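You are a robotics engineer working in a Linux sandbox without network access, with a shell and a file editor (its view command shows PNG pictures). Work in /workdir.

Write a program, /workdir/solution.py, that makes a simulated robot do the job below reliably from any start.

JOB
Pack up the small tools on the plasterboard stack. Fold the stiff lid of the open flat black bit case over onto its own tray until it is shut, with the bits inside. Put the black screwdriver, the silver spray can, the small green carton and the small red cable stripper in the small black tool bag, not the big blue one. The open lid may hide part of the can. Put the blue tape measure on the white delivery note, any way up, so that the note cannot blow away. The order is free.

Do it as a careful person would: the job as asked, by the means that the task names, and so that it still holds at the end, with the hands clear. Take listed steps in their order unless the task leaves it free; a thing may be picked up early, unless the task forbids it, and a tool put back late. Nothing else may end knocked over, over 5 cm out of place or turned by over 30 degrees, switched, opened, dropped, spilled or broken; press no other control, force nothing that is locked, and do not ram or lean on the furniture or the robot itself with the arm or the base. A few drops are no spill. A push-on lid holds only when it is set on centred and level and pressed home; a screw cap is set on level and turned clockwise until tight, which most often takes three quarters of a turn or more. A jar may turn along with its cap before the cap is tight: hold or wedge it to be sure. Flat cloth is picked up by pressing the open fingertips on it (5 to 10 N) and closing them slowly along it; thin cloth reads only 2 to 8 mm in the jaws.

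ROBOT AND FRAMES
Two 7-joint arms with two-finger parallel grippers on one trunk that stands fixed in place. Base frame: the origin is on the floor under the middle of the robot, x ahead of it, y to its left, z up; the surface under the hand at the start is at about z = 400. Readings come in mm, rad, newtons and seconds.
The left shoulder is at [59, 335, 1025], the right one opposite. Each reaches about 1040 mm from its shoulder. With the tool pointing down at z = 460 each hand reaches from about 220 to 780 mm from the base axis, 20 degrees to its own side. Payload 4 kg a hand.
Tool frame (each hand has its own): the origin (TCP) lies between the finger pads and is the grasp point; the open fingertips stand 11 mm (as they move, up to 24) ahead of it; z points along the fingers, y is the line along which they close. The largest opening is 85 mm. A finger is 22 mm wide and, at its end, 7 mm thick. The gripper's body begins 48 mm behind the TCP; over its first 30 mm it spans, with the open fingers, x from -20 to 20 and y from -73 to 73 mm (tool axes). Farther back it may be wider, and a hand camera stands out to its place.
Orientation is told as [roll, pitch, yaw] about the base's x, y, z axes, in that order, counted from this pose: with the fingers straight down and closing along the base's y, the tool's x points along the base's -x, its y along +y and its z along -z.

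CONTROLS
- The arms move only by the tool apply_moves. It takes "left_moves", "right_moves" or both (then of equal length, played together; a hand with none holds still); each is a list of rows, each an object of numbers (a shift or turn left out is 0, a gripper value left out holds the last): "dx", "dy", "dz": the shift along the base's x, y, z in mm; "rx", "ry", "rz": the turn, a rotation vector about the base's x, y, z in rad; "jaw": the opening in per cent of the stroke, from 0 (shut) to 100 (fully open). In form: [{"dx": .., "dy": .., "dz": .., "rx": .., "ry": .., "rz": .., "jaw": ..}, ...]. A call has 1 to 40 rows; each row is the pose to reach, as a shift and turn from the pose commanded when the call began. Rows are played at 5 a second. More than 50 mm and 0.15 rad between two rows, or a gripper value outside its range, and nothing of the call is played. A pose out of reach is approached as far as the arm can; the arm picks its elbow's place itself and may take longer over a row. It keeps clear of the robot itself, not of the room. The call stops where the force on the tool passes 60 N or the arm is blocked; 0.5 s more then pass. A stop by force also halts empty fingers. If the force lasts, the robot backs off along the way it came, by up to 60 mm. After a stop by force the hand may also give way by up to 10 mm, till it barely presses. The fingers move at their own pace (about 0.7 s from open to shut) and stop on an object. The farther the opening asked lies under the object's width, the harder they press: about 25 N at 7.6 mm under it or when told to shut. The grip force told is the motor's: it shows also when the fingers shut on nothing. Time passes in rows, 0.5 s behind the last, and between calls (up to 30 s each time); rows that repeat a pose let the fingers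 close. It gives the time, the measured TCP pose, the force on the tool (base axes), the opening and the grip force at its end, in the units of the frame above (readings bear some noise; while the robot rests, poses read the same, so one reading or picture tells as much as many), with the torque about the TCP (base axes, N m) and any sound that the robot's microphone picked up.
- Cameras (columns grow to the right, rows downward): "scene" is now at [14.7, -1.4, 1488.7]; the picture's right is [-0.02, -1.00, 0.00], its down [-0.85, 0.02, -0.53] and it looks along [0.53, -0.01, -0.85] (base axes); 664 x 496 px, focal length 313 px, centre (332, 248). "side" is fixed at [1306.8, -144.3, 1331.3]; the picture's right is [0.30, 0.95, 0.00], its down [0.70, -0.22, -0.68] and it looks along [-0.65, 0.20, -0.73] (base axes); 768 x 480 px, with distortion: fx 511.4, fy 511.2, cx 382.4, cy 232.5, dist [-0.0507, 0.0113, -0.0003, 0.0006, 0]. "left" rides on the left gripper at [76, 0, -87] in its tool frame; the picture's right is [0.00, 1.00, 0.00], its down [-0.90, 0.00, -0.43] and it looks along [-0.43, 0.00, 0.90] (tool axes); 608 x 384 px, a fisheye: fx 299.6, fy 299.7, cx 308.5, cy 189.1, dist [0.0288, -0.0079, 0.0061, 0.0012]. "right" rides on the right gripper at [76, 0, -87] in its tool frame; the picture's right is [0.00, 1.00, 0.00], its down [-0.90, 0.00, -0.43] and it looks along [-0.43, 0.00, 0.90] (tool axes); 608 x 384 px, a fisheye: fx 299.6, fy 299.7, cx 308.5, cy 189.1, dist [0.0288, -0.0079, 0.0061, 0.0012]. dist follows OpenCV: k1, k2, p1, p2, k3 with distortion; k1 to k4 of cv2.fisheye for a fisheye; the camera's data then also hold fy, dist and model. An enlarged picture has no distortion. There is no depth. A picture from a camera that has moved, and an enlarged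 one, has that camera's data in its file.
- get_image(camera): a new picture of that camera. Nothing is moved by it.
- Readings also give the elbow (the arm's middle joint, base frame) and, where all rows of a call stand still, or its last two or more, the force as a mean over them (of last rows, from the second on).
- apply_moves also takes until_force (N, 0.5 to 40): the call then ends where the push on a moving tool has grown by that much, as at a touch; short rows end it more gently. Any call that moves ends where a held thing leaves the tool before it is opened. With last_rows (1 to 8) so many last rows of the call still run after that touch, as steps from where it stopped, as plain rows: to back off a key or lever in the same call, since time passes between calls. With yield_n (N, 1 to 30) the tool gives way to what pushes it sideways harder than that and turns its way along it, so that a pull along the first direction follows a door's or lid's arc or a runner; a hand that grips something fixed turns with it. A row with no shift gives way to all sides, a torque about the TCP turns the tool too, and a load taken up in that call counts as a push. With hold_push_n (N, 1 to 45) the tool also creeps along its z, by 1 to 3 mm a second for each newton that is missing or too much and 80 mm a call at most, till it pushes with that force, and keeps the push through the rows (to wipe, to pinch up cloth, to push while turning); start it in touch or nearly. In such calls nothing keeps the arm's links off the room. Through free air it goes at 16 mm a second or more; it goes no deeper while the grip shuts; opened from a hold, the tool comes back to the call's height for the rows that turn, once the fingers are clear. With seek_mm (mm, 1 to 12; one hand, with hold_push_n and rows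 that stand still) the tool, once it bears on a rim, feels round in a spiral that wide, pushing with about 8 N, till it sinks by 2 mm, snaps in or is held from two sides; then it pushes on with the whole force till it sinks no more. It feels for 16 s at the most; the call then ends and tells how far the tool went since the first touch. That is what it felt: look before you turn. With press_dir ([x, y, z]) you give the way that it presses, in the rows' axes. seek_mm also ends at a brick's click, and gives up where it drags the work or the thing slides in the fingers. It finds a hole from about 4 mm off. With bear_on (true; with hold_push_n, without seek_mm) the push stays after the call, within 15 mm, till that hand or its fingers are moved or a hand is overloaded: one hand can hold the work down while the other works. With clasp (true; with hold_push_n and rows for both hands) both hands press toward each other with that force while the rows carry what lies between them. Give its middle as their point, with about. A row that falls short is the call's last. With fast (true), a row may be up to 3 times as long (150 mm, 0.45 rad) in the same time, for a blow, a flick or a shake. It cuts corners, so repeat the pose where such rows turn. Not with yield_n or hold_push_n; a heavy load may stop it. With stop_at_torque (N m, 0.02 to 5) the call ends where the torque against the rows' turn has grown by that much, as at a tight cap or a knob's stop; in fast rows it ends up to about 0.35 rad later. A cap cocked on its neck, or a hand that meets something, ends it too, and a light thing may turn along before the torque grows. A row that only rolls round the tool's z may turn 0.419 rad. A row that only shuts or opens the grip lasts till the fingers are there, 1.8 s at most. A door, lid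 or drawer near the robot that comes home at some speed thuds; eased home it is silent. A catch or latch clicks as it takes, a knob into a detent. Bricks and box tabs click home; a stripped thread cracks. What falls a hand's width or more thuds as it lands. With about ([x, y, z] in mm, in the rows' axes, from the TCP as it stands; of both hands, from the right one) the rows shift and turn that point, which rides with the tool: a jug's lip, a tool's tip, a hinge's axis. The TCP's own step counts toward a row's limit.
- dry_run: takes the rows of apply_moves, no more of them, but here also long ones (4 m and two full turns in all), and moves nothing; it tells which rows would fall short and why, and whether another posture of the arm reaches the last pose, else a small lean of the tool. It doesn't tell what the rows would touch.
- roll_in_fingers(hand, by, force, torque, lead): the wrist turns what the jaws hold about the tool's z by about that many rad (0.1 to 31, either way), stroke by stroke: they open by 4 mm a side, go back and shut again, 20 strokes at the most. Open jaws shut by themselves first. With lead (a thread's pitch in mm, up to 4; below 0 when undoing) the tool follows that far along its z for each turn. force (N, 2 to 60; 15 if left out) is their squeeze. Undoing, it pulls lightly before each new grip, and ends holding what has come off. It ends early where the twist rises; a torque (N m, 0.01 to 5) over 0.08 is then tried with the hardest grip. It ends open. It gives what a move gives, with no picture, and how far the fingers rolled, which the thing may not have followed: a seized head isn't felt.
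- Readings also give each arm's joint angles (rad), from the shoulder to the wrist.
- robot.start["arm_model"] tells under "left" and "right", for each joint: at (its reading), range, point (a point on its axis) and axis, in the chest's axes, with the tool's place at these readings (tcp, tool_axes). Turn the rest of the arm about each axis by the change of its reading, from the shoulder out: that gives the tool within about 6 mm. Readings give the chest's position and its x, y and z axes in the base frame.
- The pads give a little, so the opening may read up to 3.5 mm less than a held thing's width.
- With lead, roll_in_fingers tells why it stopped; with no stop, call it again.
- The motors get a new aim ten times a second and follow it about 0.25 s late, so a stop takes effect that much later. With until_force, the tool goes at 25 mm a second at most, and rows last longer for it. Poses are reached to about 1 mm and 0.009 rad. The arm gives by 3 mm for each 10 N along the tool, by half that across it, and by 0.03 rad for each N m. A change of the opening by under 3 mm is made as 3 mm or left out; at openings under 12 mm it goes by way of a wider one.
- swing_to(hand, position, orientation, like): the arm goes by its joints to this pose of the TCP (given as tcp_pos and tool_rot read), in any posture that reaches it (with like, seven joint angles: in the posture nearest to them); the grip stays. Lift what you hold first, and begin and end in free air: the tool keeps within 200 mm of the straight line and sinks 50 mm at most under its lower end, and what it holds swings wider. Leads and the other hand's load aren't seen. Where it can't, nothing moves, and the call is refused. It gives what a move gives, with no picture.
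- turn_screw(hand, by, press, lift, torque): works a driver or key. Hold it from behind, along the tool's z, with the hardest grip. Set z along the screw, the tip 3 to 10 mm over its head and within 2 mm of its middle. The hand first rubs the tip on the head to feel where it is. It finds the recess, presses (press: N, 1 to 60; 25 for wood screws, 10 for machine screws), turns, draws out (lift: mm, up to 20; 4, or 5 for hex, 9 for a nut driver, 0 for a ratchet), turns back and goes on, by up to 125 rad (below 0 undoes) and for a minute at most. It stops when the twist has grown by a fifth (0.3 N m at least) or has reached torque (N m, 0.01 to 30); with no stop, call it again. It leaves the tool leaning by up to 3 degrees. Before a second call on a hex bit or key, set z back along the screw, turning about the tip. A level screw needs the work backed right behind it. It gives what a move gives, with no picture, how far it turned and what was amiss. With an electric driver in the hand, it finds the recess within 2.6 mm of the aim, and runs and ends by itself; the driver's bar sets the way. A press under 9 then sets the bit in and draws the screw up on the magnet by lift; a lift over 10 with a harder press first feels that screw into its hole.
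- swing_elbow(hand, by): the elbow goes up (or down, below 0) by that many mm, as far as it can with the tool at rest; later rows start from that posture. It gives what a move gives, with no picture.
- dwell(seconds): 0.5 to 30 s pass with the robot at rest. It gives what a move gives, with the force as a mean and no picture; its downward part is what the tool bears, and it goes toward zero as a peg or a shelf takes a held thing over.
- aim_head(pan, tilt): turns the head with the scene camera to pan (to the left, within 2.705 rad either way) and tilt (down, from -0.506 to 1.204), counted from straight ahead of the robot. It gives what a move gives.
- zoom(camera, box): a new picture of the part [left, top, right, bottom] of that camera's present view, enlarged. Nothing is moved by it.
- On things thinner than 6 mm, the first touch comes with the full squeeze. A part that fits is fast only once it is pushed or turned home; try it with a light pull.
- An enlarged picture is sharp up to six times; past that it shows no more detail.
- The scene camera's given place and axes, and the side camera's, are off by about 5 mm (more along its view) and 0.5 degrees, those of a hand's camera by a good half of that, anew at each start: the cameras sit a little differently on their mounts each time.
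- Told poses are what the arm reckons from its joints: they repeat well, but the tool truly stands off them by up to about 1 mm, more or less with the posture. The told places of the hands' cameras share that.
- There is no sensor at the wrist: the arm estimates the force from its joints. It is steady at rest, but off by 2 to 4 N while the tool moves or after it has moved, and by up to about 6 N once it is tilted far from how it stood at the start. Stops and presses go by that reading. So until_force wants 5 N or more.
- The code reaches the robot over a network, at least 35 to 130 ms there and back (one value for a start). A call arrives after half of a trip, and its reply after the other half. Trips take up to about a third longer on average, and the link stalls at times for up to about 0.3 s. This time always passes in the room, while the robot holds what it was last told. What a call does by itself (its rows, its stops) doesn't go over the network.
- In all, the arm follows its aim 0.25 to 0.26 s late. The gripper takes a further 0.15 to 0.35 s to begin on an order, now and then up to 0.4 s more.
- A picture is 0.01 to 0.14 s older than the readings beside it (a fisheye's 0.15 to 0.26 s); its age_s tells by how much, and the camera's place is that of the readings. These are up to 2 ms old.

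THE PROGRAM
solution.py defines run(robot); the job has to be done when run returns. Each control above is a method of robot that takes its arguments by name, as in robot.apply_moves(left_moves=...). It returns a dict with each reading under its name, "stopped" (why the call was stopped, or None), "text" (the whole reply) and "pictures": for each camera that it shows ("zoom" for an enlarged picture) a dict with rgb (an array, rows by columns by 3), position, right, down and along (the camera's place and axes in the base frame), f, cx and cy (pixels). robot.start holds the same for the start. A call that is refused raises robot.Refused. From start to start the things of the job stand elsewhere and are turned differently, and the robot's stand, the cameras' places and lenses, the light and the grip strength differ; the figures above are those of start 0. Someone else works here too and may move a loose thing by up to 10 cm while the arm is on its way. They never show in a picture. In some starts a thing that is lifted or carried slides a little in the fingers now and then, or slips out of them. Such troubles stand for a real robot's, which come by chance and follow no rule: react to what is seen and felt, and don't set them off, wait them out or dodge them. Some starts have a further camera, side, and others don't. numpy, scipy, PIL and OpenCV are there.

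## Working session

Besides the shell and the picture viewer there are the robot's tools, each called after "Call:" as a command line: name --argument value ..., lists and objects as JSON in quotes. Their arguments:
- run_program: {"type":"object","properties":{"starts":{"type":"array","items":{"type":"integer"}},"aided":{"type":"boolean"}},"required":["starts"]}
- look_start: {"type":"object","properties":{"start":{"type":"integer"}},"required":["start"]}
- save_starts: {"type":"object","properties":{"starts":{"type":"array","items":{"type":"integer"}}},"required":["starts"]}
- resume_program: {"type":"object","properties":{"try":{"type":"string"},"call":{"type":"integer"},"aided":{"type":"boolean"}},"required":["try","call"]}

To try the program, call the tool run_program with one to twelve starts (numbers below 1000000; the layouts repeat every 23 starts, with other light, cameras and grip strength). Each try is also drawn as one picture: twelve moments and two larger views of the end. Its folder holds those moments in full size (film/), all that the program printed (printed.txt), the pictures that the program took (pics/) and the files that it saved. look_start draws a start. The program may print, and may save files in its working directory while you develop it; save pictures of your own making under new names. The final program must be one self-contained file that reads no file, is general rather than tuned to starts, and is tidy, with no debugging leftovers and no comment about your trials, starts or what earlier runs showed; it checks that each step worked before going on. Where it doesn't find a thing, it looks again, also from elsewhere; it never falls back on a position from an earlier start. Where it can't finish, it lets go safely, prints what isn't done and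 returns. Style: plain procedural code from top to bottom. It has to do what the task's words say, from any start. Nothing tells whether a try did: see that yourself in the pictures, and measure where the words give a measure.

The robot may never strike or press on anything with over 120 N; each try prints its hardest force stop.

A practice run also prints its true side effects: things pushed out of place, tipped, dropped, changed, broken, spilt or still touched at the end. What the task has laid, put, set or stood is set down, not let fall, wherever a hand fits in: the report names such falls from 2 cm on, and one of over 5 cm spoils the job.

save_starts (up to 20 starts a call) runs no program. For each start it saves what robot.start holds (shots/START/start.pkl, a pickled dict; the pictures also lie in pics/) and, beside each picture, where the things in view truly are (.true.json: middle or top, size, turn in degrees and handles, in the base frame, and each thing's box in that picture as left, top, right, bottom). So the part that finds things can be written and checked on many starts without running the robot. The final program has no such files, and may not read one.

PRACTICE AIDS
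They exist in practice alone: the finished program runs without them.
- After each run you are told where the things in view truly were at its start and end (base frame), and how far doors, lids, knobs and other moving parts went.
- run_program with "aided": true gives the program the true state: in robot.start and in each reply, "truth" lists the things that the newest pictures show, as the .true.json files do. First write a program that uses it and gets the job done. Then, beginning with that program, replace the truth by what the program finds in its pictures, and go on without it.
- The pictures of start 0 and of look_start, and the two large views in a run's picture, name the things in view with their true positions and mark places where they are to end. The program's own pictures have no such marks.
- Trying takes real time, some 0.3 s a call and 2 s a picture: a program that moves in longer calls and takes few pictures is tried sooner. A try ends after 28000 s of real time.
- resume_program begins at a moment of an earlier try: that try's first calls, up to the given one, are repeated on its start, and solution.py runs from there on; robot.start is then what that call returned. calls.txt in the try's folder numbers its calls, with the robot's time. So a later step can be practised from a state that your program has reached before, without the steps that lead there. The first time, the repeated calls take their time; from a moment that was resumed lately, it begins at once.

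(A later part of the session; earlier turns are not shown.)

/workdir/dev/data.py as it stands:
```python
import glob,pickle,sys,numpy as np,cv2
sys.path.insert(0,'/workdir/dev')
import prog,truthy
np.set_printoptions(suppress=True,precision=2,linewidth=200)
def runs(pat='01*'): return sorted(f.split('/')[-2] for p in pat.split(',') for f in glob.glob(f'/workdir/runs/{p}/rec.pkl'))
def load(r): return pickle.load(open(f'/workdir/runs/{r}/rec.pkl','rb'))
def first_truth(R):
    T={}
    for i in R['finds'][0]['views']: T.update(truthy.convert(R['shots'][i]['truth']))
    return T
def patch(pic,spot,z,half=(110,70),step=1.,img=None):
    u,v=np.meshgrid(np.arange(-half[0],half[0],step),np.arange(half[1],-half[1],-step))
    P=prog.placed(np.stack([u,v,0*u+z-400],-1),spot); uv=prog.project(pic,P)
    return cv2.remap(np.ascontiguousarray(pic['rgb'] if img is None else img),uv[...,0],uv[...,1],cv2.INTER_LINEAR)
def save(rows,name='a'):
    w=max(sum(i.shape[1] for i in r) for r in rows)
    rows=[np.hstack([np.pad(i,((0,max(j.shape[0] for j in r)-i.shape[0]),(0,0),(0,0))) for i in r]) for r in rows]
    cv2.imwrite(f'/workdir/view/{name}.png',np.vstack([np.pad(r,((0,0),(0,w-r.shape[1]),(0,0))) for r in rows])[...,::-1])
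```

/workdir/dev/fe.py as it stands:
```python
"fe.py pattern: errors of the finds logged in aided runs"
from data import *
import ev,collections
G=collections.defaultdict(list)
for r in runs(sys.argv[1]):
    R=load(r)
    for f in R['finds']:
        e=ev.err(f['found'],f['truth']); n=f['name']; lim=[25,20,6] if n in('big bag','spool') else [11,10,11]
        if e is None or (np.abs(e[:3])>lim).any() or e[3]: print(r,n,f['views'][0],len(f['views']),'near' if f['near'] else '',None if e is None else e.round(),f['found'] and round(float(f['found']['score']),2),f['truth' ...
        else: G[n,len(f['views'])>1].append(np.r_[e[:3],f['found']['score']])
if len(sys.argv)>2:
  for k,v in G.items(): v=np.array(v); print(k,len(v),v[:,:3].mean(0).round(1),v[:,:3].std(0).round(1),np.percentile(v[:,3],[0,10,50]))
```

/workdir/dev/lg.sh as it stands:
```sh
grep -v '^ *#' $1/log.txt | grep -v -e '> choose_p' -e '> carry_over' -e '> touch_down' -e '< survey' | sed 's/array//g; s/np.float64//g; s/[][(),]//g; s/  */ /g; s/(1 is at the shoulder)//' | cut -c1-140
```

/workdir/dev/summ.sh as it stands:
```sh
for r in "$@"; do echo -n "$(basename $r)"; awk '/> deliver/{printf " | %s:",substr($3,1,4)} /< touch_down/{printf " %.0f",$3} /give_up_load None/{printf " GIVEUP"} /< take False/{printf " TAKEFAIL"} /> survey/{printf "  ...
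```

Call:
run_program --starts '[57,62,66,68,69,70,71,72,73,74,75,76]' --aided true

```text
start 57: the program ran to its end; ended at 492 s after 243 calls; force stops 0; side effects: none; picture: runs/022_start57/film.png
truly, at the start (base frame, mm): bit case lid middle [679.0, -214.0, 468.0], turned to 100.0 degrees (shut 0.0, open 110.0); flat screwdriver middle [566.0, 71.0, 415.0], turned -45.0 degrees; small tool bag top [819.0, 322.0, 421.0], turned -39.0 degrees; silicone spray can middle [843.0, -230.0, 426.0], turned -81.0 degrees; cable stripper middle [719.0, 90.0, 413.0], turned 27.0 degrees; panel pins box middle [374.0, -244.0, 420.0], turned -51.0 degrees; tape measure middle [493.0, -216.0, 433.0], turned 128.0 degrees; delivery note middle [474.0, -78.0, 400.0], its own corners [[383.0, -84.0, 400.0], [450.0, -165.0, 400.0], [564.0, -71.0, 400.0], [498.0, 10.0, 400.0]], 100% lying open; coiled wire offcut middle [660.0, 223.0, 402.0]; sheath scrap middle [677.0, 30.0, 403.0], turned -25.0 degrees; blue wire offcut middle [648.0, 290.0, 409.0]
truly, at the end (base frame, mm): bit case lid middle [641.0, -147.0, 419.0], turned to -0.0 degrees (shut 0.0, open 110.0); flat screwdriver middle [826.0, 328.0, 457.0], turned -22.0 degrees; small tool bag top [819.0, 322.0, 421.0], turned -39.0 degrees; silicone spray can middle [798.0, 410.0, 469.0], turned 48.0 degrees; cable stripper middle [860.0, 383.0, 437.0], turned -41.0 degrees; panel pins box middle [864.0, 321.0, 478.0], turned -15.0 degrees; tape measure middle [475.0, -74.0, 434.0], turned 129.0 degrees; delivery note middle [474.0, -78.0, 400.0], its own corners [[383.0, -84.0, 400.0], [450.0, -165.0, 400.0], [564.0, -71.0, 400.0], [498.0, 10.0, 400.0]], 100% lying open
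truly, parts that move: bit case lid turns from 0 (shut) to 110 (open) degrees: 100 at the start, -0 to 101.8 on the way, -0 at the end; socket set box left catch turns from 0 (shut) to 70 (open) degrees: 0 at the start, 0 to 0 on the way, 0 at the end

start 62: the program ran to its end; ended at 514 s after 251 calls; force stops 0; side effects: none; picture: runs/022_start62/film.png
truly, at the start (base frame, mm): bit case lid middle [679.0, -213.0, 468.0], turned to 100.0 degrees (shut 0.0, open 110.0); flat screwdriver middle [549.0, 80.0, 415.0], turned 137.0 degrees; small tool bag top [819.0, 322.0, 421.0], turned -39.0 degrees; silicone spray can middle [843.0, -230.0, 426.0], turned -81.0 degrees; cable stripper middle [707.0, 81.0, 413.0], turned 159.0 degrees; panel pins box middle [303.0, -107.0, 420.0], turned 149.0 degrees; tape measure middle [527.0, -434.0, 433.0], turned -107.0 degrees; delivery note middle [474.0, -78.0, 400.0], its own corners [[383.0, -84.0, 400.0], [450.0, -165.0, 400.0], [564.0, -71.0, 400.0], [498.0, 10.0, 400.0]], 100% lying open
truly, at the end (base frame, mm): bit case lid middle [638.0, -148.0, 419.0], turned to -0.0 degrees (shut 0.0, open 110.0); flat screwdriver middle [794.0, 323.0, 445.0], turned 152.0 degrees; small tool bag top [819.0, 322.0, 421.0], turned -39.0 degrees; silicone spray can middle [825.0, 398.0, 463.0], turned -117.0 degrees; cable stripper middle [786.0, 346.0, 450.0], turned 138.0 degrees; panel pins box middle [853.0, 257.0, 470.0], turned -101.0 degrees; tape measure middle [478.0, -78.0, 434.0], turned -111.0 degrees; delivery note middle [474.0, -78.0, 400.0], its own corners [[383.0, -85.0, 400.0], [450.0, -165.0, 400.0], [564.0, -71.0, 400.0], [497.0, 10.0, 400.0]], 100% lying open
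truly, parts that move: bit case lid turns from 0 (shut) to 110 (open) degrees: 100 at the start, -0 to 101.5 on the way, -0 at the end

start 66: the program ran to its end; ended at 770 s after 372 calls; force stops 0; side effects: none; picture: runs/022_start66/film.png
truly, at the start (base frame, mm): bit case lid middle [679.0, -143.0, 468.0], turned to 100.0 degrees (shut 0.0, open 110.0); flat screwdriver middle [564.0, 169.0, 415.0], turned -55.0 degrees; small tool bag top [819.0, 393.0, 421.0], turned -39.0 degrees; silicone spray can middle [843.0, -159.0, 426.0], turned -81.0 degrees; cable stripper middle [696.0, 180.0, 413.0], turned -91.0 degrees; panel pins box middle [483.0, -344.0, 420.0], turned 65.0 degrees; tape measure middle [576.0, -368.0, 433.0], turned -142.0 degrees; delivery note middle [474.0, -7.0, 400.0], its own corners [[383.0, -13.0, 400.0], [450.0, -94.0, 400.0], [564.0, 0.0, 400.0], [498.0, 81.0, 400.0]], 100% lying open; frame sealant cartridge middle [717.0, -521.0, 570.0], turned -5.0 degrees; decorators caulk cartridge middle [813.0, -605.0, 570.0], turned 35.0 degrees; rubber mallet middle [871.0, -393.0, 449.0], turned -131.0 degrees; large tool bag middle [890.0, -462.0, 527.0], turned -131.0 degrees
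truly, at the end (base frame, mm): bit case lid middle [639.0, -73.0, 419.0], turned to -0.0 degrees (shut 0.0, open 110.0); flat screwdriver middle [840.0, 409.0, 467.0], turned -34.0 degrees; small tool bag top [819.0, 393.0, 421.0], turned -39.0 degrees; silicone spray can middle [856.0, 443.0, 490.0], turned -120.0 degrees; cable stripper middle [788.0, 450.0, 495.0], turned -10.0 degrees; panel pins box middle [852.0, 364.0, 465.0], turned -174.0 degrees; tape measure middle [473.0, -8.0, 434.0], turned -141.0 degrees; delivery note middle [474.0, -7.0, 400.0], its own corners [[383.0, -13.0, 400.0], [450.0, -94.0, 400.0], [564.0, -1.0, 400.0], [498.0, 81.0, 400.0]], 100% lying open
truly, parts that move: bit case lid turns from 0 (shut) to 110 (open) degrees: 100 at the start, -0 to 101.1 on the way, -0 at the end

start 68: the program ran to its end; ended at 497 s after 231 calls; force stops 0; side effects: none; picture: runs/022_start68/film.png
truly, at the start (base frame, mm): bit case lid middle [644.0, -178.0, 468.0], turned to 100.0 degrees (shut 0.0, open 110.0); flat screwdriver middle [486.0, 101.0, 415.0], turned 120.0 degrees; small tool bag top [784.0, 357.0, 421.0], turned -39.0 degrees; silicone spray can middle [808.0, -195.0, 426.0], turned -81.0 degrees; cable stripper middle [725.0, 79.0, 413.0], turned 23.0 degrees; panel pins box middle [295.0, -248.0, 420.0], turned 122.0 degrees; tape measure middle [541.0, -361.0, 433.0], turned 146.0 degrees; delivery note middle [438.0, -42.0, 400.0], its own corners [[348.0, -49.0, 400.0], [415.0, -130.0, 400.0], [529.0, -36.0, 400.0], [462.0, 45.0, 400.0]], 100% lying open; frame sealant cartridge middle [681.0, -557.0, 570.0], turned -5.0 degrees; driver bit middle [564.0, -136.0, 407.0], turned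 -57.0 degrees; sheath scrap middle [641.0, 65.0, 403.0], turned -25.0 degrees; coiled wire offcut middle [625.0, 258.0, 402.0]
truly, at the end (base frame, mm): bit case lid middle [604.0, -111.0, 419.0], turned to -0.0 degrees (shut 0.0, open 110.0); flat screwdriver middle [772.0, 365.0, 446.0], turned 130.0 degrees; small tool bag top [784.0, 357.0, 421.0], turned -39.0 degrees; silicone spray can middle [721.0, 361.0, 463.0], turned 56.0 degrees; cable stripper middle [757.0, 315.0, 443.0], turned -38.0 degrees; panel pins box middle [830.0, 341.0, 471.0], turned -66.0 degrees; tape measure middle [440.0, -42.0, 434.0], turned 159.0 degrees; delivery note middle [438.0, -42.0, 400.0], its own corners [[348.0, -49.0, 400.0], [415.0, -130.0, 400.0], [529.0, -36.0, 400.0], [462.0, 45.0, 400.0]], 100% lying open
truly, parts that move: bit case lid turns from 0 (shut) to 110 (open) degrees: 100 at the start, -0 to 101.4 on the way, -0 at the end

start 69: the program ran to its end; ended at 491 s after 254 calls; force stops 0; side effects: none; picture: runs/022_start69/film.png
truly, at the start (base frame, mm): bit case lid middle [644.0, -178.0, 468.0], turned to 100.0 degrees (shut 0.0, open 110.0); flat screwdriver middle [530.0, 106.0, 415.0], turned -45.0 degrees; small tool bag top [784.0, 357.0, 421.0], turned -39.0 degrees; silicone spray can middle [808.0, -195.0, 426.0], turned -81.0 degrees; cable stripper middle [682.0, 41.0, 413.0], turned 45.0 degrees; panel pins box middle [319.0, -131.0, 420.0], turned -98.0 degrees; tape measure middle [558.0, -310.0, 433.0], turned 58.0 degrees; delivery note middle [438.0, -42.0, 400.0], its own corners [[348.0, -49.0, 400.0], [415.0, -130.0, 400.0], [529.0, -36.0, 400.0], [462.0, 45.0, 400.0]], 100% lying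 open
truly, at the end (base frame, mm): bit case lid middle [603.0, -114.0, 419.0], turned to -0.0 degrees (shut 0.0, open 110.0); flat screwdriver middle [773.0, 349.0, 438.0], turned -47.0 degrees; small tool bag top [784.0, 357.0, 421.0], turned -39.0 degrees; silicone spray can middle [767.0, 399.0, 475.0], turned -134.0 degrees; cable stripper middle [805.0, 320.0, 448.0], turned -21.0 degrees; panel pins box middle [852.0, 315.0, 475.0], turned -75.0 degrees; tape measure middle [443.0, -45.0, 433.0], turned 69.0 degrees; delivery note middle [438.0, -42.0, 400.0], its own corners [[348.0, -49.0, 400.0], [415.0, -130.0, 400.0], [529.0, -36.0, 400.0], [462.0, 45.0, 400.0]], 100% lying open
truly, parts that move: bit case lid turns from 0 (shut) to 110 (open) degrees: 100 at the start, -0 to 101.6 on the way, -0 at the end

start 70: the program ran to its end; ended at 519 s after 243 calls; force stops 0; side effects: none; picture: runs/022_start70/film.png
truly, at the start (base frame, mm): bit case lid middle [679.0, -143.0, 468.0], turned to 100.0 degrees (shut 0.0, open 110.0); flat screwdriver middle [508.0, 130.0, 415.0], turned 142.0 degrees; small tool bag top [819.0, 393.0, 421.0], turned -39.0 degrees; silicone spray can middle [843.0, -159.0, 426.0], turned -81.0 degrees; cable stripper middle [716.0, 205.0, 413.0], turned -25.0 degrees; panel pins box middle [311.0, -45.0, 420.0], turned -78.0 degrees; tape measure middle [700.0, -213.0, 433.0], turned -35.0 degrees; delivery note middle [474.0, -7.0, 400.0], its own corners [[383.0, -13.0, 400.0], [450.0, -94.0, 400.0], [564.0, 0.0, 400.0], [498.0, 81.0, 400.0]], 100% lying open; coiled wire offcut middle [660.0, 294.0, 402.0]; small tool bag middle [819.0, 392.0, 497.0], turned -39.0 degrees;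 blue wire offcut middle [648.0, 361.0, 409.0]
truly, at the end (base frame, mm): bit case lid middle [645.0, -73.0, 419.0], turned to -0.0 degrees (shut 0.0, open 110.0); flat screwdriver middle [796.0, 382.0, 446.0], turned 162.0 degrees; silicone spray can middle [787.0, 415.0, 467.0], turned -102.0 degrees; cable stripper middle [877.0, 434.0, 436.0], turned -42.0 degrees; panel pins box middle [895.0, 381.0, 480.0], turned 143.0 degrees; tape measure middle [475.0, -5.0, 434.0], turned -51.0 degrees; delivery note middle [474.0, -7.0, 400.0], its own corners [[383.0, -13.0, 400.0], [450.0, -94.0, 400.0], [564.0, 0.0, 400.0], [498.0, 81.0, 400.0]], 100% lying open
truly, parts that move: bit case lid turns from 0 (shut) to 110 (open) degrees: 100 at the start, -0 to 101.6 on the way, -0 at the end

start 71: the program ran to its end; ended at 469 s after 243 calls; force stops 0; side effects: none; picture: runs/022_start71/film.png
truly, at the start (base frame, mm): bit case lid middle [581.0, 229.0, 468.0], turned to 100.0 degrees (shut 0.0, open 110.0); flat screwdriver middle [300.0, 350.0, 415.0], turned 0.0 degrees; small tool bag top [302.0, 707.0, 421.0], turned 6.0 degrees; silicone spray can middle [709.0, 334.0, 426.0], turned -36.0 degrees; cable stripper middle [504.0, 537.0, 413.0], turned -100.0 degrees; panel pins box middle [352.0, -57.0, 420.0], turned -163.0 degrees; tape measure middle [536.0, 68.0, 433.0], turned -78.0 degrees; delivery note middle [340.0, 180.0, 400.0], its own corners [[281.0, 111.0, 400.0], [385.0, 101.0, 400.0], [399.0, 249.0, 400.0], [295.0, 259.0, 400.0]], 100% lying open
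truly, at the end (base frame, mm): bit case lid middle [502.0, 242.0, 419.0], turned to -0.0 degrees (shut 0.0, open 110.0); flat screwdriver middle [306.0, 698.0, 437.0], turned 3.0 degrees; silicone spray can middle [259.0, 717.0, 471.0], turned 87.0 degrees; cable stripper middle [335.0, 680.0, 451.0], turned -163.0 degrees; panel pins box middle [365.0, 711.0, 480.0], turned -19.0 degrees; tape measure middle [341.0, 184.0, 433.0], turned -66.0 degrees; delivery note middle [340.0, 180.0, 400.0], its own corners [[280.0, 112.0, 400.0], [385.0, 101.0, 400.0], [399.0, 249.0, 400.0], [295.0, 259.0, 400.0]], 100% lying open
truly, parts that move: bit case lid turns from 0 (shut) to 110 (open) degrees: 100 at the start, -0 to 101.2 on the way, -0 at the end; socket set box left catch turns from 0 (shut) to 70 (open) degrees: 0 at the start, 0 to 0 on the way, 0 at the end

start 72: the program ran to its end; ended at 463 s after 221 calls; force stops 0; side effects: none; picture: runs/022_start72/film.png
truly, at the start (base frame, mm): bit case lid middle [714.0, -178.0, 468.0], turned to 100.0 degrees (shut 0.0, open 110.0); flat screwdriver middle [601.0, 106.0, 415.0], turned -45.0 degrees; small tool bag top [854.0, 357.0, 421.0], turned -39.0 degrees; silicone spray can middle [879.0, -194.0, 426.0], turned -81.0 degrees; cable stripper middle [768.0, 139.0, 413.0], turned 13.0 degrees; panel pins box middle [349.0, -208.0, 420.0], turned 166.0 degrees; tape measure middle [651.0, -337.0, 433.0], turned -82.0 degrees; delivery note middle [509.0, -42.0, 400.0], its own corners [[419.0, -49.0, 400.0], [485.0, -130.0, 400.0], [600.0, -36.0, 400.0], [533.0, 45.0, 400.0]], 100% lying open
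truly, at the end (base frame, mm): bit case lid middle [678.0, -114.0, 419.0], turned to -0.0 degrees (shut 0.0, open 110.0); flat screwdriver middle [904.0, 385.0, 466.0], turned -35.0 degrees; small tool bag top [855.0, 357.0, 421.0], turned -39.0 degrees; silicone spray can middle [820.0, 374.0, 455.0], turned 54.0 degrees; cable stripper middle [881.0, 425.0, 480.0], turned -33.0 degrees; panel pins box middle [919.0, 337.0, 481.0], turned 149.0 degrees; tape measure middle [511.0, -42.0, 434.0], turned -81.0 degrees; delivery note middle [509.0, -42.0, 400.0], its own corners [[419.0, -49.0, 400.0], [485.0, -130.0, 400.0], [600.0, -36.0, 400.0], [533.0, 45.0, 400.0]], 100% lying open
truly, parts that move: bit case lid turns from 0 (shut) to 110 (open) degrees: 100 at the start, -0 to 101.5 on the way, -0 at the end

start 73: the program ran to its end; ended at 557 s after 271 calls; force stops 0; side effects: none; picture: runs/022_start73/film.png
truly, at the start (base frame, mm): bit case lid middle [644.0, -178.0, 468.0], turned to 100.0 degrees (shut 0.0, open 110.0); flat screwdriver middle [530.0, 106.0, 415.0], turned -45.0 degrees; small tool bag top [784.0, 357.0, 421.0], turned -39.0 degrees; silicone spray can middle [808.0, -195.0, 426.0], turned -81.0 degrees; cable stripper middle [724.0, 64.0, 413.0], turned -73.0 degrees; panel pins box middle [373.0, -206.0, 420.0], turned 120.0 degrees; tape measure middle [493.0, -256.0, 433.0], turned -127.0 degrees; delivery note middle [438.0, -42.0, 400.0], its own corners [[348.0, -49.0, 400.0], [415.0, -130.0, 400.0], [529.0, -36.0, 400.0], [462.0, 45.0, 400.0]], 100% lying open
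truly, at the end (base frame, mm): bit case lid middle [609.0, -115.0, 419.0], turned to -0.0 degrees (shut 0.0, open 110.0); flat screwdriver middle [786.0, 332.0, 440.0], turned -49.0 degrees; small tool bag top [784.0, 357.0, 421.0], turned -39.0 degrees; silicone spray can middle [824.0, 405.0, 460.0], turned -128.0 degrees; cable stripper middle [792.0, 293.0, 449.0], turned -29.0 degrees; panel pins box middle [800.0, 337.0, 470.0], turned 164.0 degrees; tape measure middle [442.0, -46.0, 434.0], turned -141.0 degrees; delivery note middle [438.0, -42.0, 400.0], its own corners [[348.0, -49.0, 400.0], [415.0, -130.0, 400.0], [529.0, -36.0, 400.0], [462.0, 45.0, 400.0]], 100% lying open
truly, parts that move: bit case lid turns from 0 (shut) to 110 (open) degrees: 100 at the start, -0 to 102.5 on the way, -0 at the end

start 74: the program ran to its end; ended at 634 s after 323 calls; force stops 0; side effects: none; picture: runs/022_start74/film.png
truly, at the start (base frame, mm): bit case lid middle [608.0, -213.0, 468.0], turned to 100.0 degrees (shut 0.0, open 110.0); flat screwdriver middle [397.0, 89.0, 415.0], turned -140.0 degrees; small tool bag top [748.0, 322.0, 421.0], turned -39.0 degrees; silicone spray can middle [773.0, -230.0, 426.0], turned -81.0 degrees; cable stripper middle [517.0, 121.0, 413.0], turned -119.0 degrees; panel pins box middle [332.0, -340.0, 420.0], turned -56.0 degrees; tape measure middle [587.0, -310.0, 433.0], turned -11.0 degrees; delivery note middle [403.0, -78.0, 400.0], its own corners [[313.0, -84.0, 400.0], [379.0, -165.0, 400.0], [494.0, -71.0, 400.0], [427.0, 10.0, 400.0]], 100% lying open; small tool bag middle [749.0, 322.0, 497.0], turned -39.0 degrees; water pump pliers middle [717.0, 282.0, 429.0],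 turned -39.0 degrees; coiled wire offcut middle [589.0, 223.0, 402.0]
truly, at the end (base frame, mm): bit case lid middle [565.0, -145.0, 419.0], turned to -0.0 degrees (shut 0.0, open 110.0); flat screwdriver middle [699.0, 309.0, 443.0], turned 121.0 degrees; small tool bag top [748.0, 322.0, 421.0], turned -39.0 degrees; silicone spray can middle [714.0, 354.0, 468.0], turned -112.0 degrees; cable stripper middle [771.0, 298.0, 436.0], turned -45.0 degrees; panel pins box middle [810.0, 294.0, 475.0], turned -16.0 degrees; tape measure middle [403.0, -73.0, 434.0], turned 10.0 degrees; delivery note middle [403.0, -78.0, 400.0], its own corners [[312.0, -86.0, 400.0], [380.0, -166.0, 400.0], [493.0, -71.0, 400.0], [426.0, 9.0, 400.0]], 100% lying open
truly, parts that move: bit case lid turns from 0 (shut) to 110 (open) degrees: 100 at the start, -0 to 101.4 on the way, -0 at the end

start 75: the program ran to its end; ended at 462 s after 256 calls; force stops 0; side effects: none; picture: runs/022_start75/film.png
truly, at the start (base frame, mm): bit case lid middle [631.0, 329.0, 468.0], turned to 100.0 degrees (shut 0.0, open 110.0); flat screwdriver middle [271.0, 304.0, 415.0], turned 104.0 degrees; small tool bag top [352.0, 807.0, 421.0], turned 6.0 degrees; silicone spray can middle [759.0, 434.0, 426.0], turned -36.0 degrees; cable stripper middle [606.0, 685.0, 413.0], turned 31.0 degrees; panel pins box middle [486.0, 81.0, 420.0], turned 70.0 degrees; tape measure middle [732.0, 49.0, 433.0], turned -44.0 degrees; delivery note middle [390.0, 280.0, 400.0], its own corners [[331.0, 211.0, 400.0], [435.0, 201.0, 400.0], [449.0, 349.0, 400.0], [345.0, 359.0, 400.0]], 100% lying open
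truly, at the end (base frame, mm): bit case lid middle [553.0, 346.0, 419.0], turned to -0.0 degrees (shut 0.0, open 110.0); flat screwdriver middle [331.0, 766.0, 447.0], turned 165.0 degrees; small tool bag top [352.0, 807.0, 421.0], turned 6.0 degrees; silicone spray can middle [303.0, 806.0, 469.0], turned 127.0 degrees; cable stripper middle [371.0, 800.0, 441.0], turned 179.0 degrees; panel pins box middle [407.0, 829.0, 474.0], turned 160.0 degrees; tape measure middle [394.0, 287.0, 434.0], turned -125.0 degrees; delivery note middle [390.0, 280.0, 400.0], its own corners [[331.0, 211.0, 400.0], [435.0, 201.0, 400.0], [449.0, 348.0, 400.0], [345.0, 359.0, 400.0]], 100% lying open
truly, parts that move: bit case lid turns from 0 (shut) to 110 (open) degrees: 100 at the start, -0 to 101.2 on the way, -0 at the end; socket set box left catch turns from 0 (shut) to 70 (open) degrees: 0 at the start, 0 to 0 on the way, 0 at the end

start 76: the program ran to its end; ended at 502 s after 238 calls; force stops 0; side effects: none; picture: runs/022_start76/film.png
truly, at the start (base frame, mm): bit case lid middle [679.0, -213.0, 468.0], turned to 100.0 degrees (shut 0.0, open 110.0); flat screwdriver middle [506.0, 57.0, 415.0], turned -47.0 degrees; small tool bag top [819.0, 322.0, 421.0], turned -39.0 degrees; silicone spray can middle [843.0, -230.0, 426.0], turned -81.0 degrees; cable stripper middle [701.0, 87.0, 413.0], turned 160.0 degrees; panel pins box middle [338.0, -263.0, 420.0], turned 43.0 degrees; tape measure middle [433.0, -269.0, 433.0], turned 28.0 degrees; delivery note middle [474.0, -78.0, 400.0], its own corners [[383.0, -84.0, 400.0], [450.0, -165.0, 400.0], [564.0, -71.0, 400.0], [498.0, 10.0, 400.0]], 100% lying open
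truly, at the end (base frame, mm): bit case lid middle [638.0, -147.0, 419.0], turned to -0.0 degrees (shut 0.0, open 110.0); flat screwdriver middle [824.0, 330.0, 456.0], turned -23.0 degrees; small tool bag top [819.0, 322.0, 421.0], turned -39.0 degrees; silicone spray can middle [812.0, 388.0, 473.0], turned -123.0 degrees; cable stripper middle [812.0, 424.0, 436.0], turned 141.0 degrees; panel pins box middle [847.0, 264.0, 456.0], turned 166.0 degrees; tape measure middle [479.0, -73.0, 434.0], turned 39.0 degrees; delivery note middle [474.0, -78.0, 400.0], its own corners [[383.0, -84.0, 400.0], [450.0, -165.0, 400.0], [564.0, -71.0, 400.0], [498.0, 10.0, 400.0]], 100% lying open
truly, parts that move: bit case lid turns from 0 (shut) to 110 (open) degrees: 100 at the start, -0 to 101.3 on the way, -0 at the end
```

```bash
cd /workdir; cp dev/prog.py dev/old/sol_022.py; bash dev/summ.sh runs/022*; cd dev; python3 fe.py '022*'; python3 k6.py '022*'
```

```text
022_start57 S case:True | tape: 1 | scre: 27 23 | stri: 32 43 41 45 45 31 S | can: 0 38 | cart: 42 41 41 S case:True | tape:
022_start62 S case:True | tape: 0 | scre: 31 20 | stri: 36 38 45 39 S | can: 1 39 | cart: 56 50 56 48 S case:True | tape:
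022_start66 S case:True | tape: 0 | scre: TAKEFAIL 26 | stri: 62 57 S | can: 1 76 4 GIVEUP S 84 80 4 GIVEUP S 80 75 56 | cart: TAKEFAIL S GIVEUP S 47 71 69 46 S case:True | tape:
022_start68 S case:True | tape: 1 | scre: 32 15 | stri: 41 35 36 41 30 34 S | can: 1 29 | cart: 42 32 S case:True | tape:
022_start69 S case:True | tape: -0 | scre: 28 23 29 23 | stri: 40 29 26 15 S | can: -1 28 | cart: 39 S case:True | tape:
022_start70 S case:True | tape: 0 | scre: 29 23 33 22 | stri: 32 30 37 36 34 S | can: 0 29 | cart: 50 86 81 52 S case:True | tape:
022_start71 S case:True | tape: 1 | scre: 11 | stri: 0 GIVEUP S 28 28 27 16 S | can: 23 | cart: 42 40 S case:True | tape:
022_start72 S case:True | tape: 1 | scre: 29 | stri: 67 S | can: 0 52 | cart: -0 45 S case:True | tape:
022_start73 S case:True | tape: 0 | scre: 27 23 27 | stri: 46 42 39 52 56 61 39 S | can: 20 55 56 | cart: 51 40 41 54 46 35 S case:True | tape:
022_start74 S case:True | tape: GIVEUP S GIVEUP S 0 | scre: 31 34 27 16 | stri: 48 49 41 41 37 56 37 S | can: 13 41 29 | cart: 40 40 S case:True | tape:
022_start75 S case:True | tape: 1 | scre: 28 35 34 15 | stri: 40 29 37 28 28 41 27 S | can: 27 | cart: 42 42 35 S case:True | tape:
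022_start76 S case:True | tape: 1 | scre: 26 21 | stri: 32 47 35 50 51 34 S | can: 0 42 39 | cart: 42 32 S case:True | tape:
022_start57 can 31 1 near [-66.  -6.  15.   0.] 0.17 [545. 123.  -4.]
022_start66 carton 53 1 near None None [ 483. -344.    1.]
022_start73 case 38 6 near [-2. -3.  1. -1.] 0.3 [ 610. -118.    2.]
022_start74 carton 48 1 near [-15. -17.  -1.   0.] 0.4 [ 413. -345.   -1.]
022_start76 can 31 1 near [-12.  -3.  -0.   0.] 0.28 [663. 103.  -3.]
022_start57 scre td 23 end 20 u   2 v   9 y  17 t  8 | can td 38 end 22 u -72 v  55 y  87 t 98 | stri td 31 end  3 u  -7 v  73 y 358 t 94 | cart td 41 end 37 u  36 v  28 y  24 t 11
022_start62 scre td 20 end  8 u -20 v -15 y 191 t 57 | can td 39 end 16 u -43 v  63 y 282 t 88 | stri td 39 end 16 u -41 v  -2 y 177 t 39 | cart td 48 end 29 u  67 v -29 y 298 t 36
022_start66 scre td 26 end 30 u   6 v  26 y   5 t 34 | can td 56 end 43 u  -3 v  62 y 279 t 59 | stri td 57 end 61 u -60 v  25 y  29 t 31 | cart td 46 end 24 u  44 v  -2 y 225 t 54
022_start68 scre td 15 end 10 u -14 v  -1 y 169 t  8 | can td 29 end 16 u -51 v -37 y  95 t105 | stri td 34 end  9 u   5 v -50 y   1 t 32 | cart td 32 end 30 u  46 v  17 y 333 t  5
022_start69 scre td 23 end  2 u  -4 v -13 y 352 t 37 | can td 28 end 28 u -40 v  22 y 265 t 89 | stri td 15 end 14 u  40 v -16 y  18 t 27 | cart td 39 end 34 u  79 v  10 y 324 t 14
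022_start70 scre td 22 end 10 u -11 v -23 y 201 t 38 | can td 29 end 20 u -39 v  -3 y 297 t 99 | stri td 34 end  2 u  19 v  68 y 357 t 90 | cart td 52 end 39 u  67 v  39 y 182 t 32
022_start71 scre td 11 end  0 u   3 v  -9 y 357 t 43 | can td 23 end 24 u -42 v  14 y  81 t 94 | stri td 16 end 17 u  30 v -30 y 191 t 13 | cart td 40 end 39 u  63 v  -3 y 335 t 14
022_start72 scre td 29 end 30 u  20 v  53 y   4 t 26 | can td 52 end  8 u -38 v  -9 y  93 t 89 | stri td 67 end 46 u -23 v  69 y   6 t 41 | cart td 45 end 40 u  62 v  25 y 188 t 19
022_start73 scre td 27 end  4 u  17 v -18 y 350 t 75 | can td 56 end 13 u   1 v  62 y 271 t 88 | stri td 39 end 15 u  46 v -45 y  10 t 31 | cart td 35 end 29 u  25 v  -5 y 203 t 17
022_start74 scre td 16 end  6 u -30 v -41 y 160 t 98 | can td 29 end 21 u -47 v   3 y 287 t100 | stri td 37 end  2 u  33 v  -4 y 354 t 90 | cart td 40 end 34 u  66 v  17 y  23 t  7
022_start75 scre td 15 end 10 u -25 v -39 y 159 t 42 | can td 27 end 22 u -49 v   4 y 121 t 81 | stri td 27 end  7 u  18 v  -9 y 173 t 50 | cart td 35 end 33 u  57 v  16 y 154 t  8
022_start76 scre td 21 end 20 u  -1 v   9 y  16 t 24 | can td 39 end 26 u -47 v  47 y 276 t 88 | stri td 34 end  2 u -70 v  75 y 180 t 90 | cart td 32 end 15 u  58 v -27 y 205 t  7
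```

```bash
cd /workdir; bash dev/lg.sh runs/022_start66 | sed -n '/> deliver screw/,$p' | grep -v "find \(bag\|big bag\|spool\|case\|note\|tape\) [0-9]* [0-9]" | head -150
```

```text
 > deliver screwdriver
 > take screwdriver
 < choose_plan 'left' 1.9 -53.62 0. 27.03 0. 0.14 0.0 None cpu 0.6
 find screwdriver 16 568.26 169.02 5.36 0 0.38 true 564. 169. -0.96 0 0.3s
 < choose_plan 'left' 1.1 -53.62 0. 27.03 0. 0.14 0.0 None cpu 0.6
 find screwdriver 17 565.81 169.02 5.34 0 0.32 true 564. 169. -0.96 0 0.3s
 < take False cpu 2.2
 > take screwdriver
 < choose_plan 'left' 1.1 -53.62 0. 27.03 0. 0.14 0.0 None cpu 0.6
 find screwdriver 18 566.97 171.52 5.38 0 0.37 true 562. 170. -0.96 0 0.3s
 < choose_plan 'left' 1.2 -53.62 0. 27.03 0. 0.14 0.0 None cpu 0.6
 find screwdriver 19 562.32 168.96 5.31 0 0.32 true 562. 170. -0.96 0 0.3s
 < take True cpu 2.1
 > put_in_bag
 < carry_over 799.91 440.05 449.13 -0.49 0.14 0.28 cpu 0.0
 < touch_down 26.474768735618227 cpu 0.0
 < put_in_bag True cpu 0.1
 < deliver True cpu 4.4
 > deliver stripper
 > take stripper
 < choose_plan 'left' 5.0 1.38 -0. 29.81 3.14 0.14 0.0 None cpu 1.1
 find stripper 20 697.32 179.42 1.56 0 0.6 true 696. 180. -1.59 0 0.1s
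 < choose_plan 'left' 4.8 1.38 -0. 29.81 3.14 0.14 0.0 None cpu 1.2
 find stripper 21 697.46 179.52 1.53 0 0.58 true 696. 180. -1.59 0 0.1s
 < choose_plan 'left' 4.8 1.38 -0. 29.81 3.14 0.14 0.0 None cpu 1.1
 find stripper 22 698.93 175.78 1.57 0 0.46 true 696. 180. -1.59 0 0.1s
 < take True cpu 4.2
 > put_in_bag
 < carry_over 813.99 441.31 451.43 -0.7 0.14 0.35 cpu 0.0
 < touch_down 61.766090970996515 cpu 0.0
 < touch_down 57.10352957024202 cpu 0.0
 < put_in_bag True cpu 0.1
 < deliver True cpu 4.3
 > take_stock
 > survey
 find carton 23 24 25 26 27 28 486.79 -343.33 1.14 0 0.51 true 483. -344. 1.13 0 0.8s
 find can 23 24 25 26 27 28 844.64 -158.82 3.36 0 0.26 true 843. -159. -2.98 0 2.8s
 < take_stock None cpu 17.6
 > deliver can
 > take can
 < choose_plan 'right' 15.1 28.09 -0. 32.06 3.14 0.47 0.0 360. -140. 1.57 cpu 7.3
 find can 29 844.79 -155.03 3.32 0 0.37 true 843. -159. -2.98 0 0.5s
 < choose_plan 'right' 14.4 28.09 -0. 32.06 3.14 0.47 0.0 360. -140. 1.57 cpu 7.4
 find can 30 843.59 -156.78 3.3 0 0.28 true 843. -159. -2.98 0 0.6s
 < take True cpu 16.1
 > put_on_table
 < carry_over 360. -111.91 432.06 -1.57 0.47 0. cpu 0.0
 < touch_down 1.2397618966361392 cpu 0.0
 find can 31 357.49 -139.16 1.56 0 0.41 true 358. -138. 1.55 0 0.5s
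 < put_on_table True cpu 0.7
 > take can
 < choose_plan 'left' 10.2 -7.05 -0. 32.74 3.14 0.14 0.0 None cpu 7.8
 find can 32 359.22 -135.97 1.54 0 0.33 true 358. -138. 1.55 0 0.5s
 < choose_plan 'left' 9.4 -7.05 -0. 32.74 3.14 0.14 0.0 None cpu 7.2
 find can 33 357.18 -128.94 1.5 0 0.29 true 358. -138. 1.55 0 0.4s
 < take True cpu 16.2
 > put_in_bag
 < carry_over 807.19 433.47 457.5 -0.69 0.14 0.28 cpu 0.0
 < touch_down 75.69826112960686 cpu 0.0
 < put_in_bag False cpu 0.1
 > give_up_load
 > put_on_table
 < carry_over 360. -147.05 432.74 -1.57 0.14 0. cpu 0.0
 < touch_down 3.5646281258166255 cpu 0.0
 find can 34 361.49 -138.77 -4.71 0 0.36 true 361. -143. 1.57 0 0.5s
 < put_on_table True cpu 0.7
 < give_up_load None cpu 0.8
 > survey
 > take can
 < choose_plan 'left' 2.8 -6.24 -0. 32.57 3.14 0.26 0.0 None cpu 1.4
 find can 41 360.53 -141.24 -4.72 0 0.35 true 361. -143. 1.57 0 0.4s
 < choose_plan 'left' 2.0 -6.24 -0. 32.57 3.14 0.26 0.0 None cpu 1.4
 find can 42 361.74 -136.93 1.57 0 0.31 true 361. -143. 1.57 0 0.4s
 < take True cpu 3.8
 > put_in_bag
 < carry_over 809.69 438.72 457.96 -0.49 0.26 0.35 cpu 0.0
 < touch_down 83.73728427634842 cpu 0.0
 < touch_down 80.23019345135265 cpu 0.0
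 < put_in_bag False cpu 0.1
 > give_up_load
 > put_on_table
 < carry_over 706.03 158.39 432.57 -0.26 0.26 0. cpu 0.0
 < touch_down 3.630193451352625 cpu 0.0
 find can 43 701.1 160.22 -3.42 0 0.35 true 703. 159. -3.4 0 0.2s
 < put_on_table True cpu 0.3
 < give_up_load None cpu 0.5
 > survey
 > take can
 < choose_plan 'left' 9.9 -6.24 -0. 32.57 3.14 0.26 0.0 None cpu 1.4
 find can 50 701.36 160.8 2.87 0 0.35 true 703. 159. -3.4 0 0.5s
 < choose_plan 'left' 9.2 -6.24 -0. 32.57 3.14 0.26 0.0 None cpu 1.6
 find can 51 693.67 163. 2.82 0 0.27 true 703. 159. -3.4 0 0.2s
 find can 52 701.1 159.84 2.87 0 0.36 true 703. 159. -3.4 0 0.2s
 < choose_plan 'left' 9.2 -6.24 -0. 32.57 3.14 0.26 0.0 None cpu 1.6
 < take True cpu 5.9
 > put_in_bag
 < carry_over 803.37 430.66 455.71 -0.28 0.26 0.14 cpu 0.0
 < touch_down 79.69363047213744 cpu 0.0
 < touch_down 75.19363047213744 cpu 0.0
 < touch_down 55.93728427634835 cpu 0.0
 < put_in_bag True cpu 0.1
 < deliver True cpu 52.8
 > deliver carton
 > take carton
 < choose_plan 'left' 20.4 18.9 -0. 35.01 3.14 0.58 0.35 None cpu 1.3
 find carton 53 None true 483. -344. 1.13 0 0.1s
 < take False cpu 1.6
 > survey
 find carton 54 55 56 57 58 59 485.64 -342.79 4.27 0 0.51 true 483. -344. 1.13 0 0.8s
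 > take carton
 < choose_plan 'right' 18.8 -1. 0. 36.09 0. 0.14 0.0 420. 100. 0.79 cpu 6.1
 find carton 60 483.43 -343.96 4.27 0 0.65 true 483. -344. 1.13 0 0.2s
 < choose_plan 'right' 18.2 -1. 0. 36.09 0. 0.14 0.0 420. 100. 0.79 cpu 5.9
 find carton 61 481.43 -344.69 4.27 0 0.61 true 483. -344. 1.13 0 0.2s
 < take True cpu 12.7
 > put_on_table
 < carry_over None cpu 0.0
 < put_on_table False cpu 0.0
 > give_up_load
 > put_down_here
 < put_down_here None cpu 0.0
 < give_up_load None cpu 0.0
 > survey
 find carton 62 63 64 65 66 67 459.65 -136.38 2.44 0 0.48 true 457. -138. 2.44 0 0.9s
 > take carton
 < choose_plan 'left' 16.9 -10.49 -0. 34.57 3.14 0.68 0.0 None cpu 5.4
 find carton 68 456.51 -137.01 2.44 0 0.64 true 457. -138. 2.44 0 0.2s
 < choose_plan 'left' 16.0 -10.49 -0. 34.57 3.14 0.68 0.0 None cpu 5.5
 find carton 69 457.23 -136.39 2.45 0 0.59 true 457. -138. 2.44 0 0.2s
 < take True cpu 11.6
 > put_in_bag
 < carry_over 887.37 359.77 455.57 -0.28 0.68 0. cpu 0.0
 < touch_down 46.73274760887978 cpu 0.0
 < touch_down 70.6129819129568 cpu 0.0
 < touch_down 69.33274760887974 cpu 0.0
 < touch_down 46.03274760887979 cpu 0.0
 < put_in_bag True cpu 0.2
 < deliver True cpu 33.3
 > take_stock
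 > survey
 < take_stock None cpu 12.5
 > shut_case
 < shut_case True cpu 0.0
 > deliver tape
 < deliver True cpu 0.0
```

```bash
cd /workdir; sed -n '/> deliver tape/,/< deliver/p' runs/022_start74/log.txt | grep -v "find [a-z ]* \[[0-9]*, " | sed 's/array//g; s/np.float64//g; s/[][(),]//g; s/  */ /g' | awk '/> survey/{s=1} /< survey/{s=0} !s' | sed 's/ J .\{25,40\} The/ The/' | cut -c1-190 | head -70
```

```text
 > deliver tape
 > take tape
 > choose_plan
 < choose_plan 'right' 0.2 -1.69 0. 53.57 3.14 -0.17 0.0 None cpu 0.1
 #44 103s apply right n=9 590.0 -306.0 589.0 w 85.2 0.0 F -1.6 1.9 3.3 J 0.0 1.3 0.0 1.3 -0.1 0.8 -0.2
 find tape 12 589.04 -306.48 2.94 0 0.48 true 587. -310. -0.19 0 0.2s
 > choose_plan
 < choose_plan 'right' 0.0 -1.69 0. 53.57 3.14 -0.17 0.0 None cpu 0.1
 #48 105s apply right n=1 590.0 -306.0 589.0 w 59.2 0.1 F -1.6 1.9 3.2 J 0.0 1.3 0.0 1.3 -0.1 0.8 -0.2
 #49 106s apply right n=5 591.0 -307.0 496.0 w 59.2 0.0 F 0.2 0.7 1.3 J 0.0 1.5 0.0 1.1 -0.1 0.7 -0.2
 find tape 13 590.45 -302.64 2.83 0 0.44 true 587. -310. -0.19 0 0.2s
 #51 110s apply right n=10 591.0 -307.0 454.0 w 59.2 0.0 F 1.9 -0.1 4.9 J 0.0 1.6 0.0 1.0 -0.1 0.7 -0.1
 #52 111s apply right n=1 591.0 -307.0 454.0 w 32.0 35.6 F 0.2 -0.9 2.0 J 0.0 1.6 0.0 1.0 -0.1 0.7 -0.2
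 #53 112s apply right n=5 590.0 -306.0 480.0 w 32.0 36.1 F 1.4 -0.7 -1.7 J 0.0 1.5 0.0 1.1 -0.1 0.7 -0.1
 < take True cpu 0.9
 > put_on_table
 > carry_over
 #55 114s apply right n=13 585.0 -299.0 583.0 w 21.2 0.1 F -0.8 0.4 1.2 J 0.0 1.3 0.0 1.3 -0.1 0.7 -0.2 stopped in row 4 right hand: the held thing left the tool; the commanded pose is now t
 < carry_over None cpu 0.0
 < put_on_table False cpu 0.0
 > give_up_load
 > put_down_here
 #56 115s apply right n=1 585.0 -299.0 583.0 w 43.2 0.0 F -1.1 0.7 0.0 J 0.0 1.3 0.0 1.3 -0.1 0.7 -0.2
 #57 117s apply right n=6 585.0 -300.0 684.0 w 43.2 0.0 F -1.1 -1.3 1.6 J 0.0 1.1 0.0 1.4 -0.1 0.9 -0.2
 #58 119s apply right n=1 585.0 -300.0 683.0 w 85.2 0.1 F -1.1 -1.2 1.5 J 0.0 1.1 0.0 1.4 -0.1 0.9 -0.2
 < put_down_here None cpu 0.0
 < give_up_load None cpu 0.0
 < survey None cpu 1.5
 > take tape
 > choose_plan
 < choose_plan 'right' 0.7 1.69 0. 53.57 0. -0.17 0.0 None cpu 0.1
 #75 152s apply right n=19 589.0 -298.0 577.0 w 85.2 0.1 F -1.2 0.0 3.2 J 0.1 1.3 0.0 1.2 -0.1 0.8 -0.1
 find tape 20 588.31 -300.66 -0.09 0 0.46 true 586. -303. -0.12 0 0.2s
 > choose_plan
 < choose_plan 'right' 0.0 1.69 0. 53.57 0. -0.17 0.0 None cpu 0.1
 #79 154s apply right n=1 589.0 -299.0 577.0 w 59.2 0.2 F -0.7 -0.4 2.9 J 0.1 1.3 0.0 1.2 -0.1 0.8 -0.1
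 #80 156s apply right n=4 590.0 -301.0 495.0 w 59.2 0.1 F 0.9 -0.1 2.2 J 0.1 1.5 0.0 1.1 -0.1 0.7 -0.1
 find tape 21 587.79 -299.62 -0.14 0 0.42 true 586. -303. -0.12 0 0.2s
 #82 159s apply right n=10 590.0 -301.0 454.0 w 59.2 0.1 F -0.1 2.8 1.5 J 0.1 1.6 0.0 1.0 -0.1 0.7 -0.1
 #83 160s apply right n=1 590.0 -301.0 455.0 w 32.0 35.7 F 0.4 1.2 1.7 J 0.1 1.6 0.0 1.0 -0.1 0.7 -0.1
 #84 162s apply right n=5 591.0 -301.0 480.0 w 32.0 36.1 F 0.4 -0.3 -0.7 J 0.1 1.5 0.0 1.1 -0.1 0.7 -0.1
 < take True cpu 0.9
 > put_on_table
 > carry_over
 #86 163s apply right n=11 544.0 -244.0 522.0 w 21.2 0.1 F 0.4 0.8 2.1 J 0.2 1.4 0.0 1.3 -0.1 0.6 -0.1 stopped in row 4 right hand: the held thing left the tool; the commanded pose is now th
 < carry_over None cpu 0.0
 < put_on_table False cpu 0.0
 > give_up_load
 > put_down_here
 #87 164s apply right n=1 544.0 -244.0 521.0 w 43.2 0.1 F 0.6 1.3 2.8 J 0.2 1.4 0.0 1.3 -0.1 0.6 -0.1
 #88 166s apply right n=6 544.0 -244.0 622.0 w 43.2 0.2 F -0.5 1.0 2.5 J 0.2 1.1 0.0 1.5 -0.1 0.7 -0.1
 #89 168s apply right n=1 544.0 -244.0 622.0 w 85.2 0.1 F -0.5 0.8 2.5 J 0.2 1.1 0.0 1.5 -0.1 0.7 -0.1
 < put_down_here None cpu 0.0
 < give_up_load None cpu 0.0
 < survey None cpu 1.5
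 > take tape
 > choose_plan
 < choose_plan 'right' 0.7 -1.69 0. 53.57 3.14 -0.17 0.0 None cpu 0.1
 #106 201s apply right n=19 585.0 -296.0 577.0 w 85.2 0.0 F -1.6 0.1 2.9 J 0.1 1.3 0.1 1.3 -0.1 0.8 -0.1
 find tape 28 585.12 -298.4 3.06 0 0.46 true 583. -301. -0.09 0 0.2s
 > choose_plan
 < choose_plan 'right' 0.0 -1.69 0. 53.57 3.14 -0.17 0.0 None cpu 0.1
 #110 204s apply right n=1 585.0 -297.0 577.0 w 59.2 0.1 F -1.7 0.0 3.0 J 0.1 1.3 0.1 1.3 -0.1 0.8 -0.1
 #111 205s apply right n=4 587.0 -298.0 496.0 w 59.2 0.0 F -1.7 0.8 1.1 J 0.1 1.5 0.1 1.1 -0.1 0.7 -0.1
 find tape 29 584.13 -298.32 3.06 0 0.45 true 583. -301. -0.09 0 0.2s
 #113 208s apply right n=10 586.0 -299.0 453.0 w 59.2 0.0 F -0.9 1.9 2.1 J 0.1 1.6 0.1 1.0 -0.1 0.7 -0.1
 #114 209s apply right n=1 587.0 -299.0 454.0 w 32.0 35.1 F 0.6 2.5 2.2 J 0.1 1.6 0.1 1.0 -0.1 0.7 -0.1
 #115 211s apply right n=5 587.0 -299.0 480.0 w 32.0 36.1 F 3.2 0.6 0.2 J 0.1 1.5 0.0 1.1 -0.1 0.7 -0.1
 < take True cpu 0.9
 > put_on_table
```

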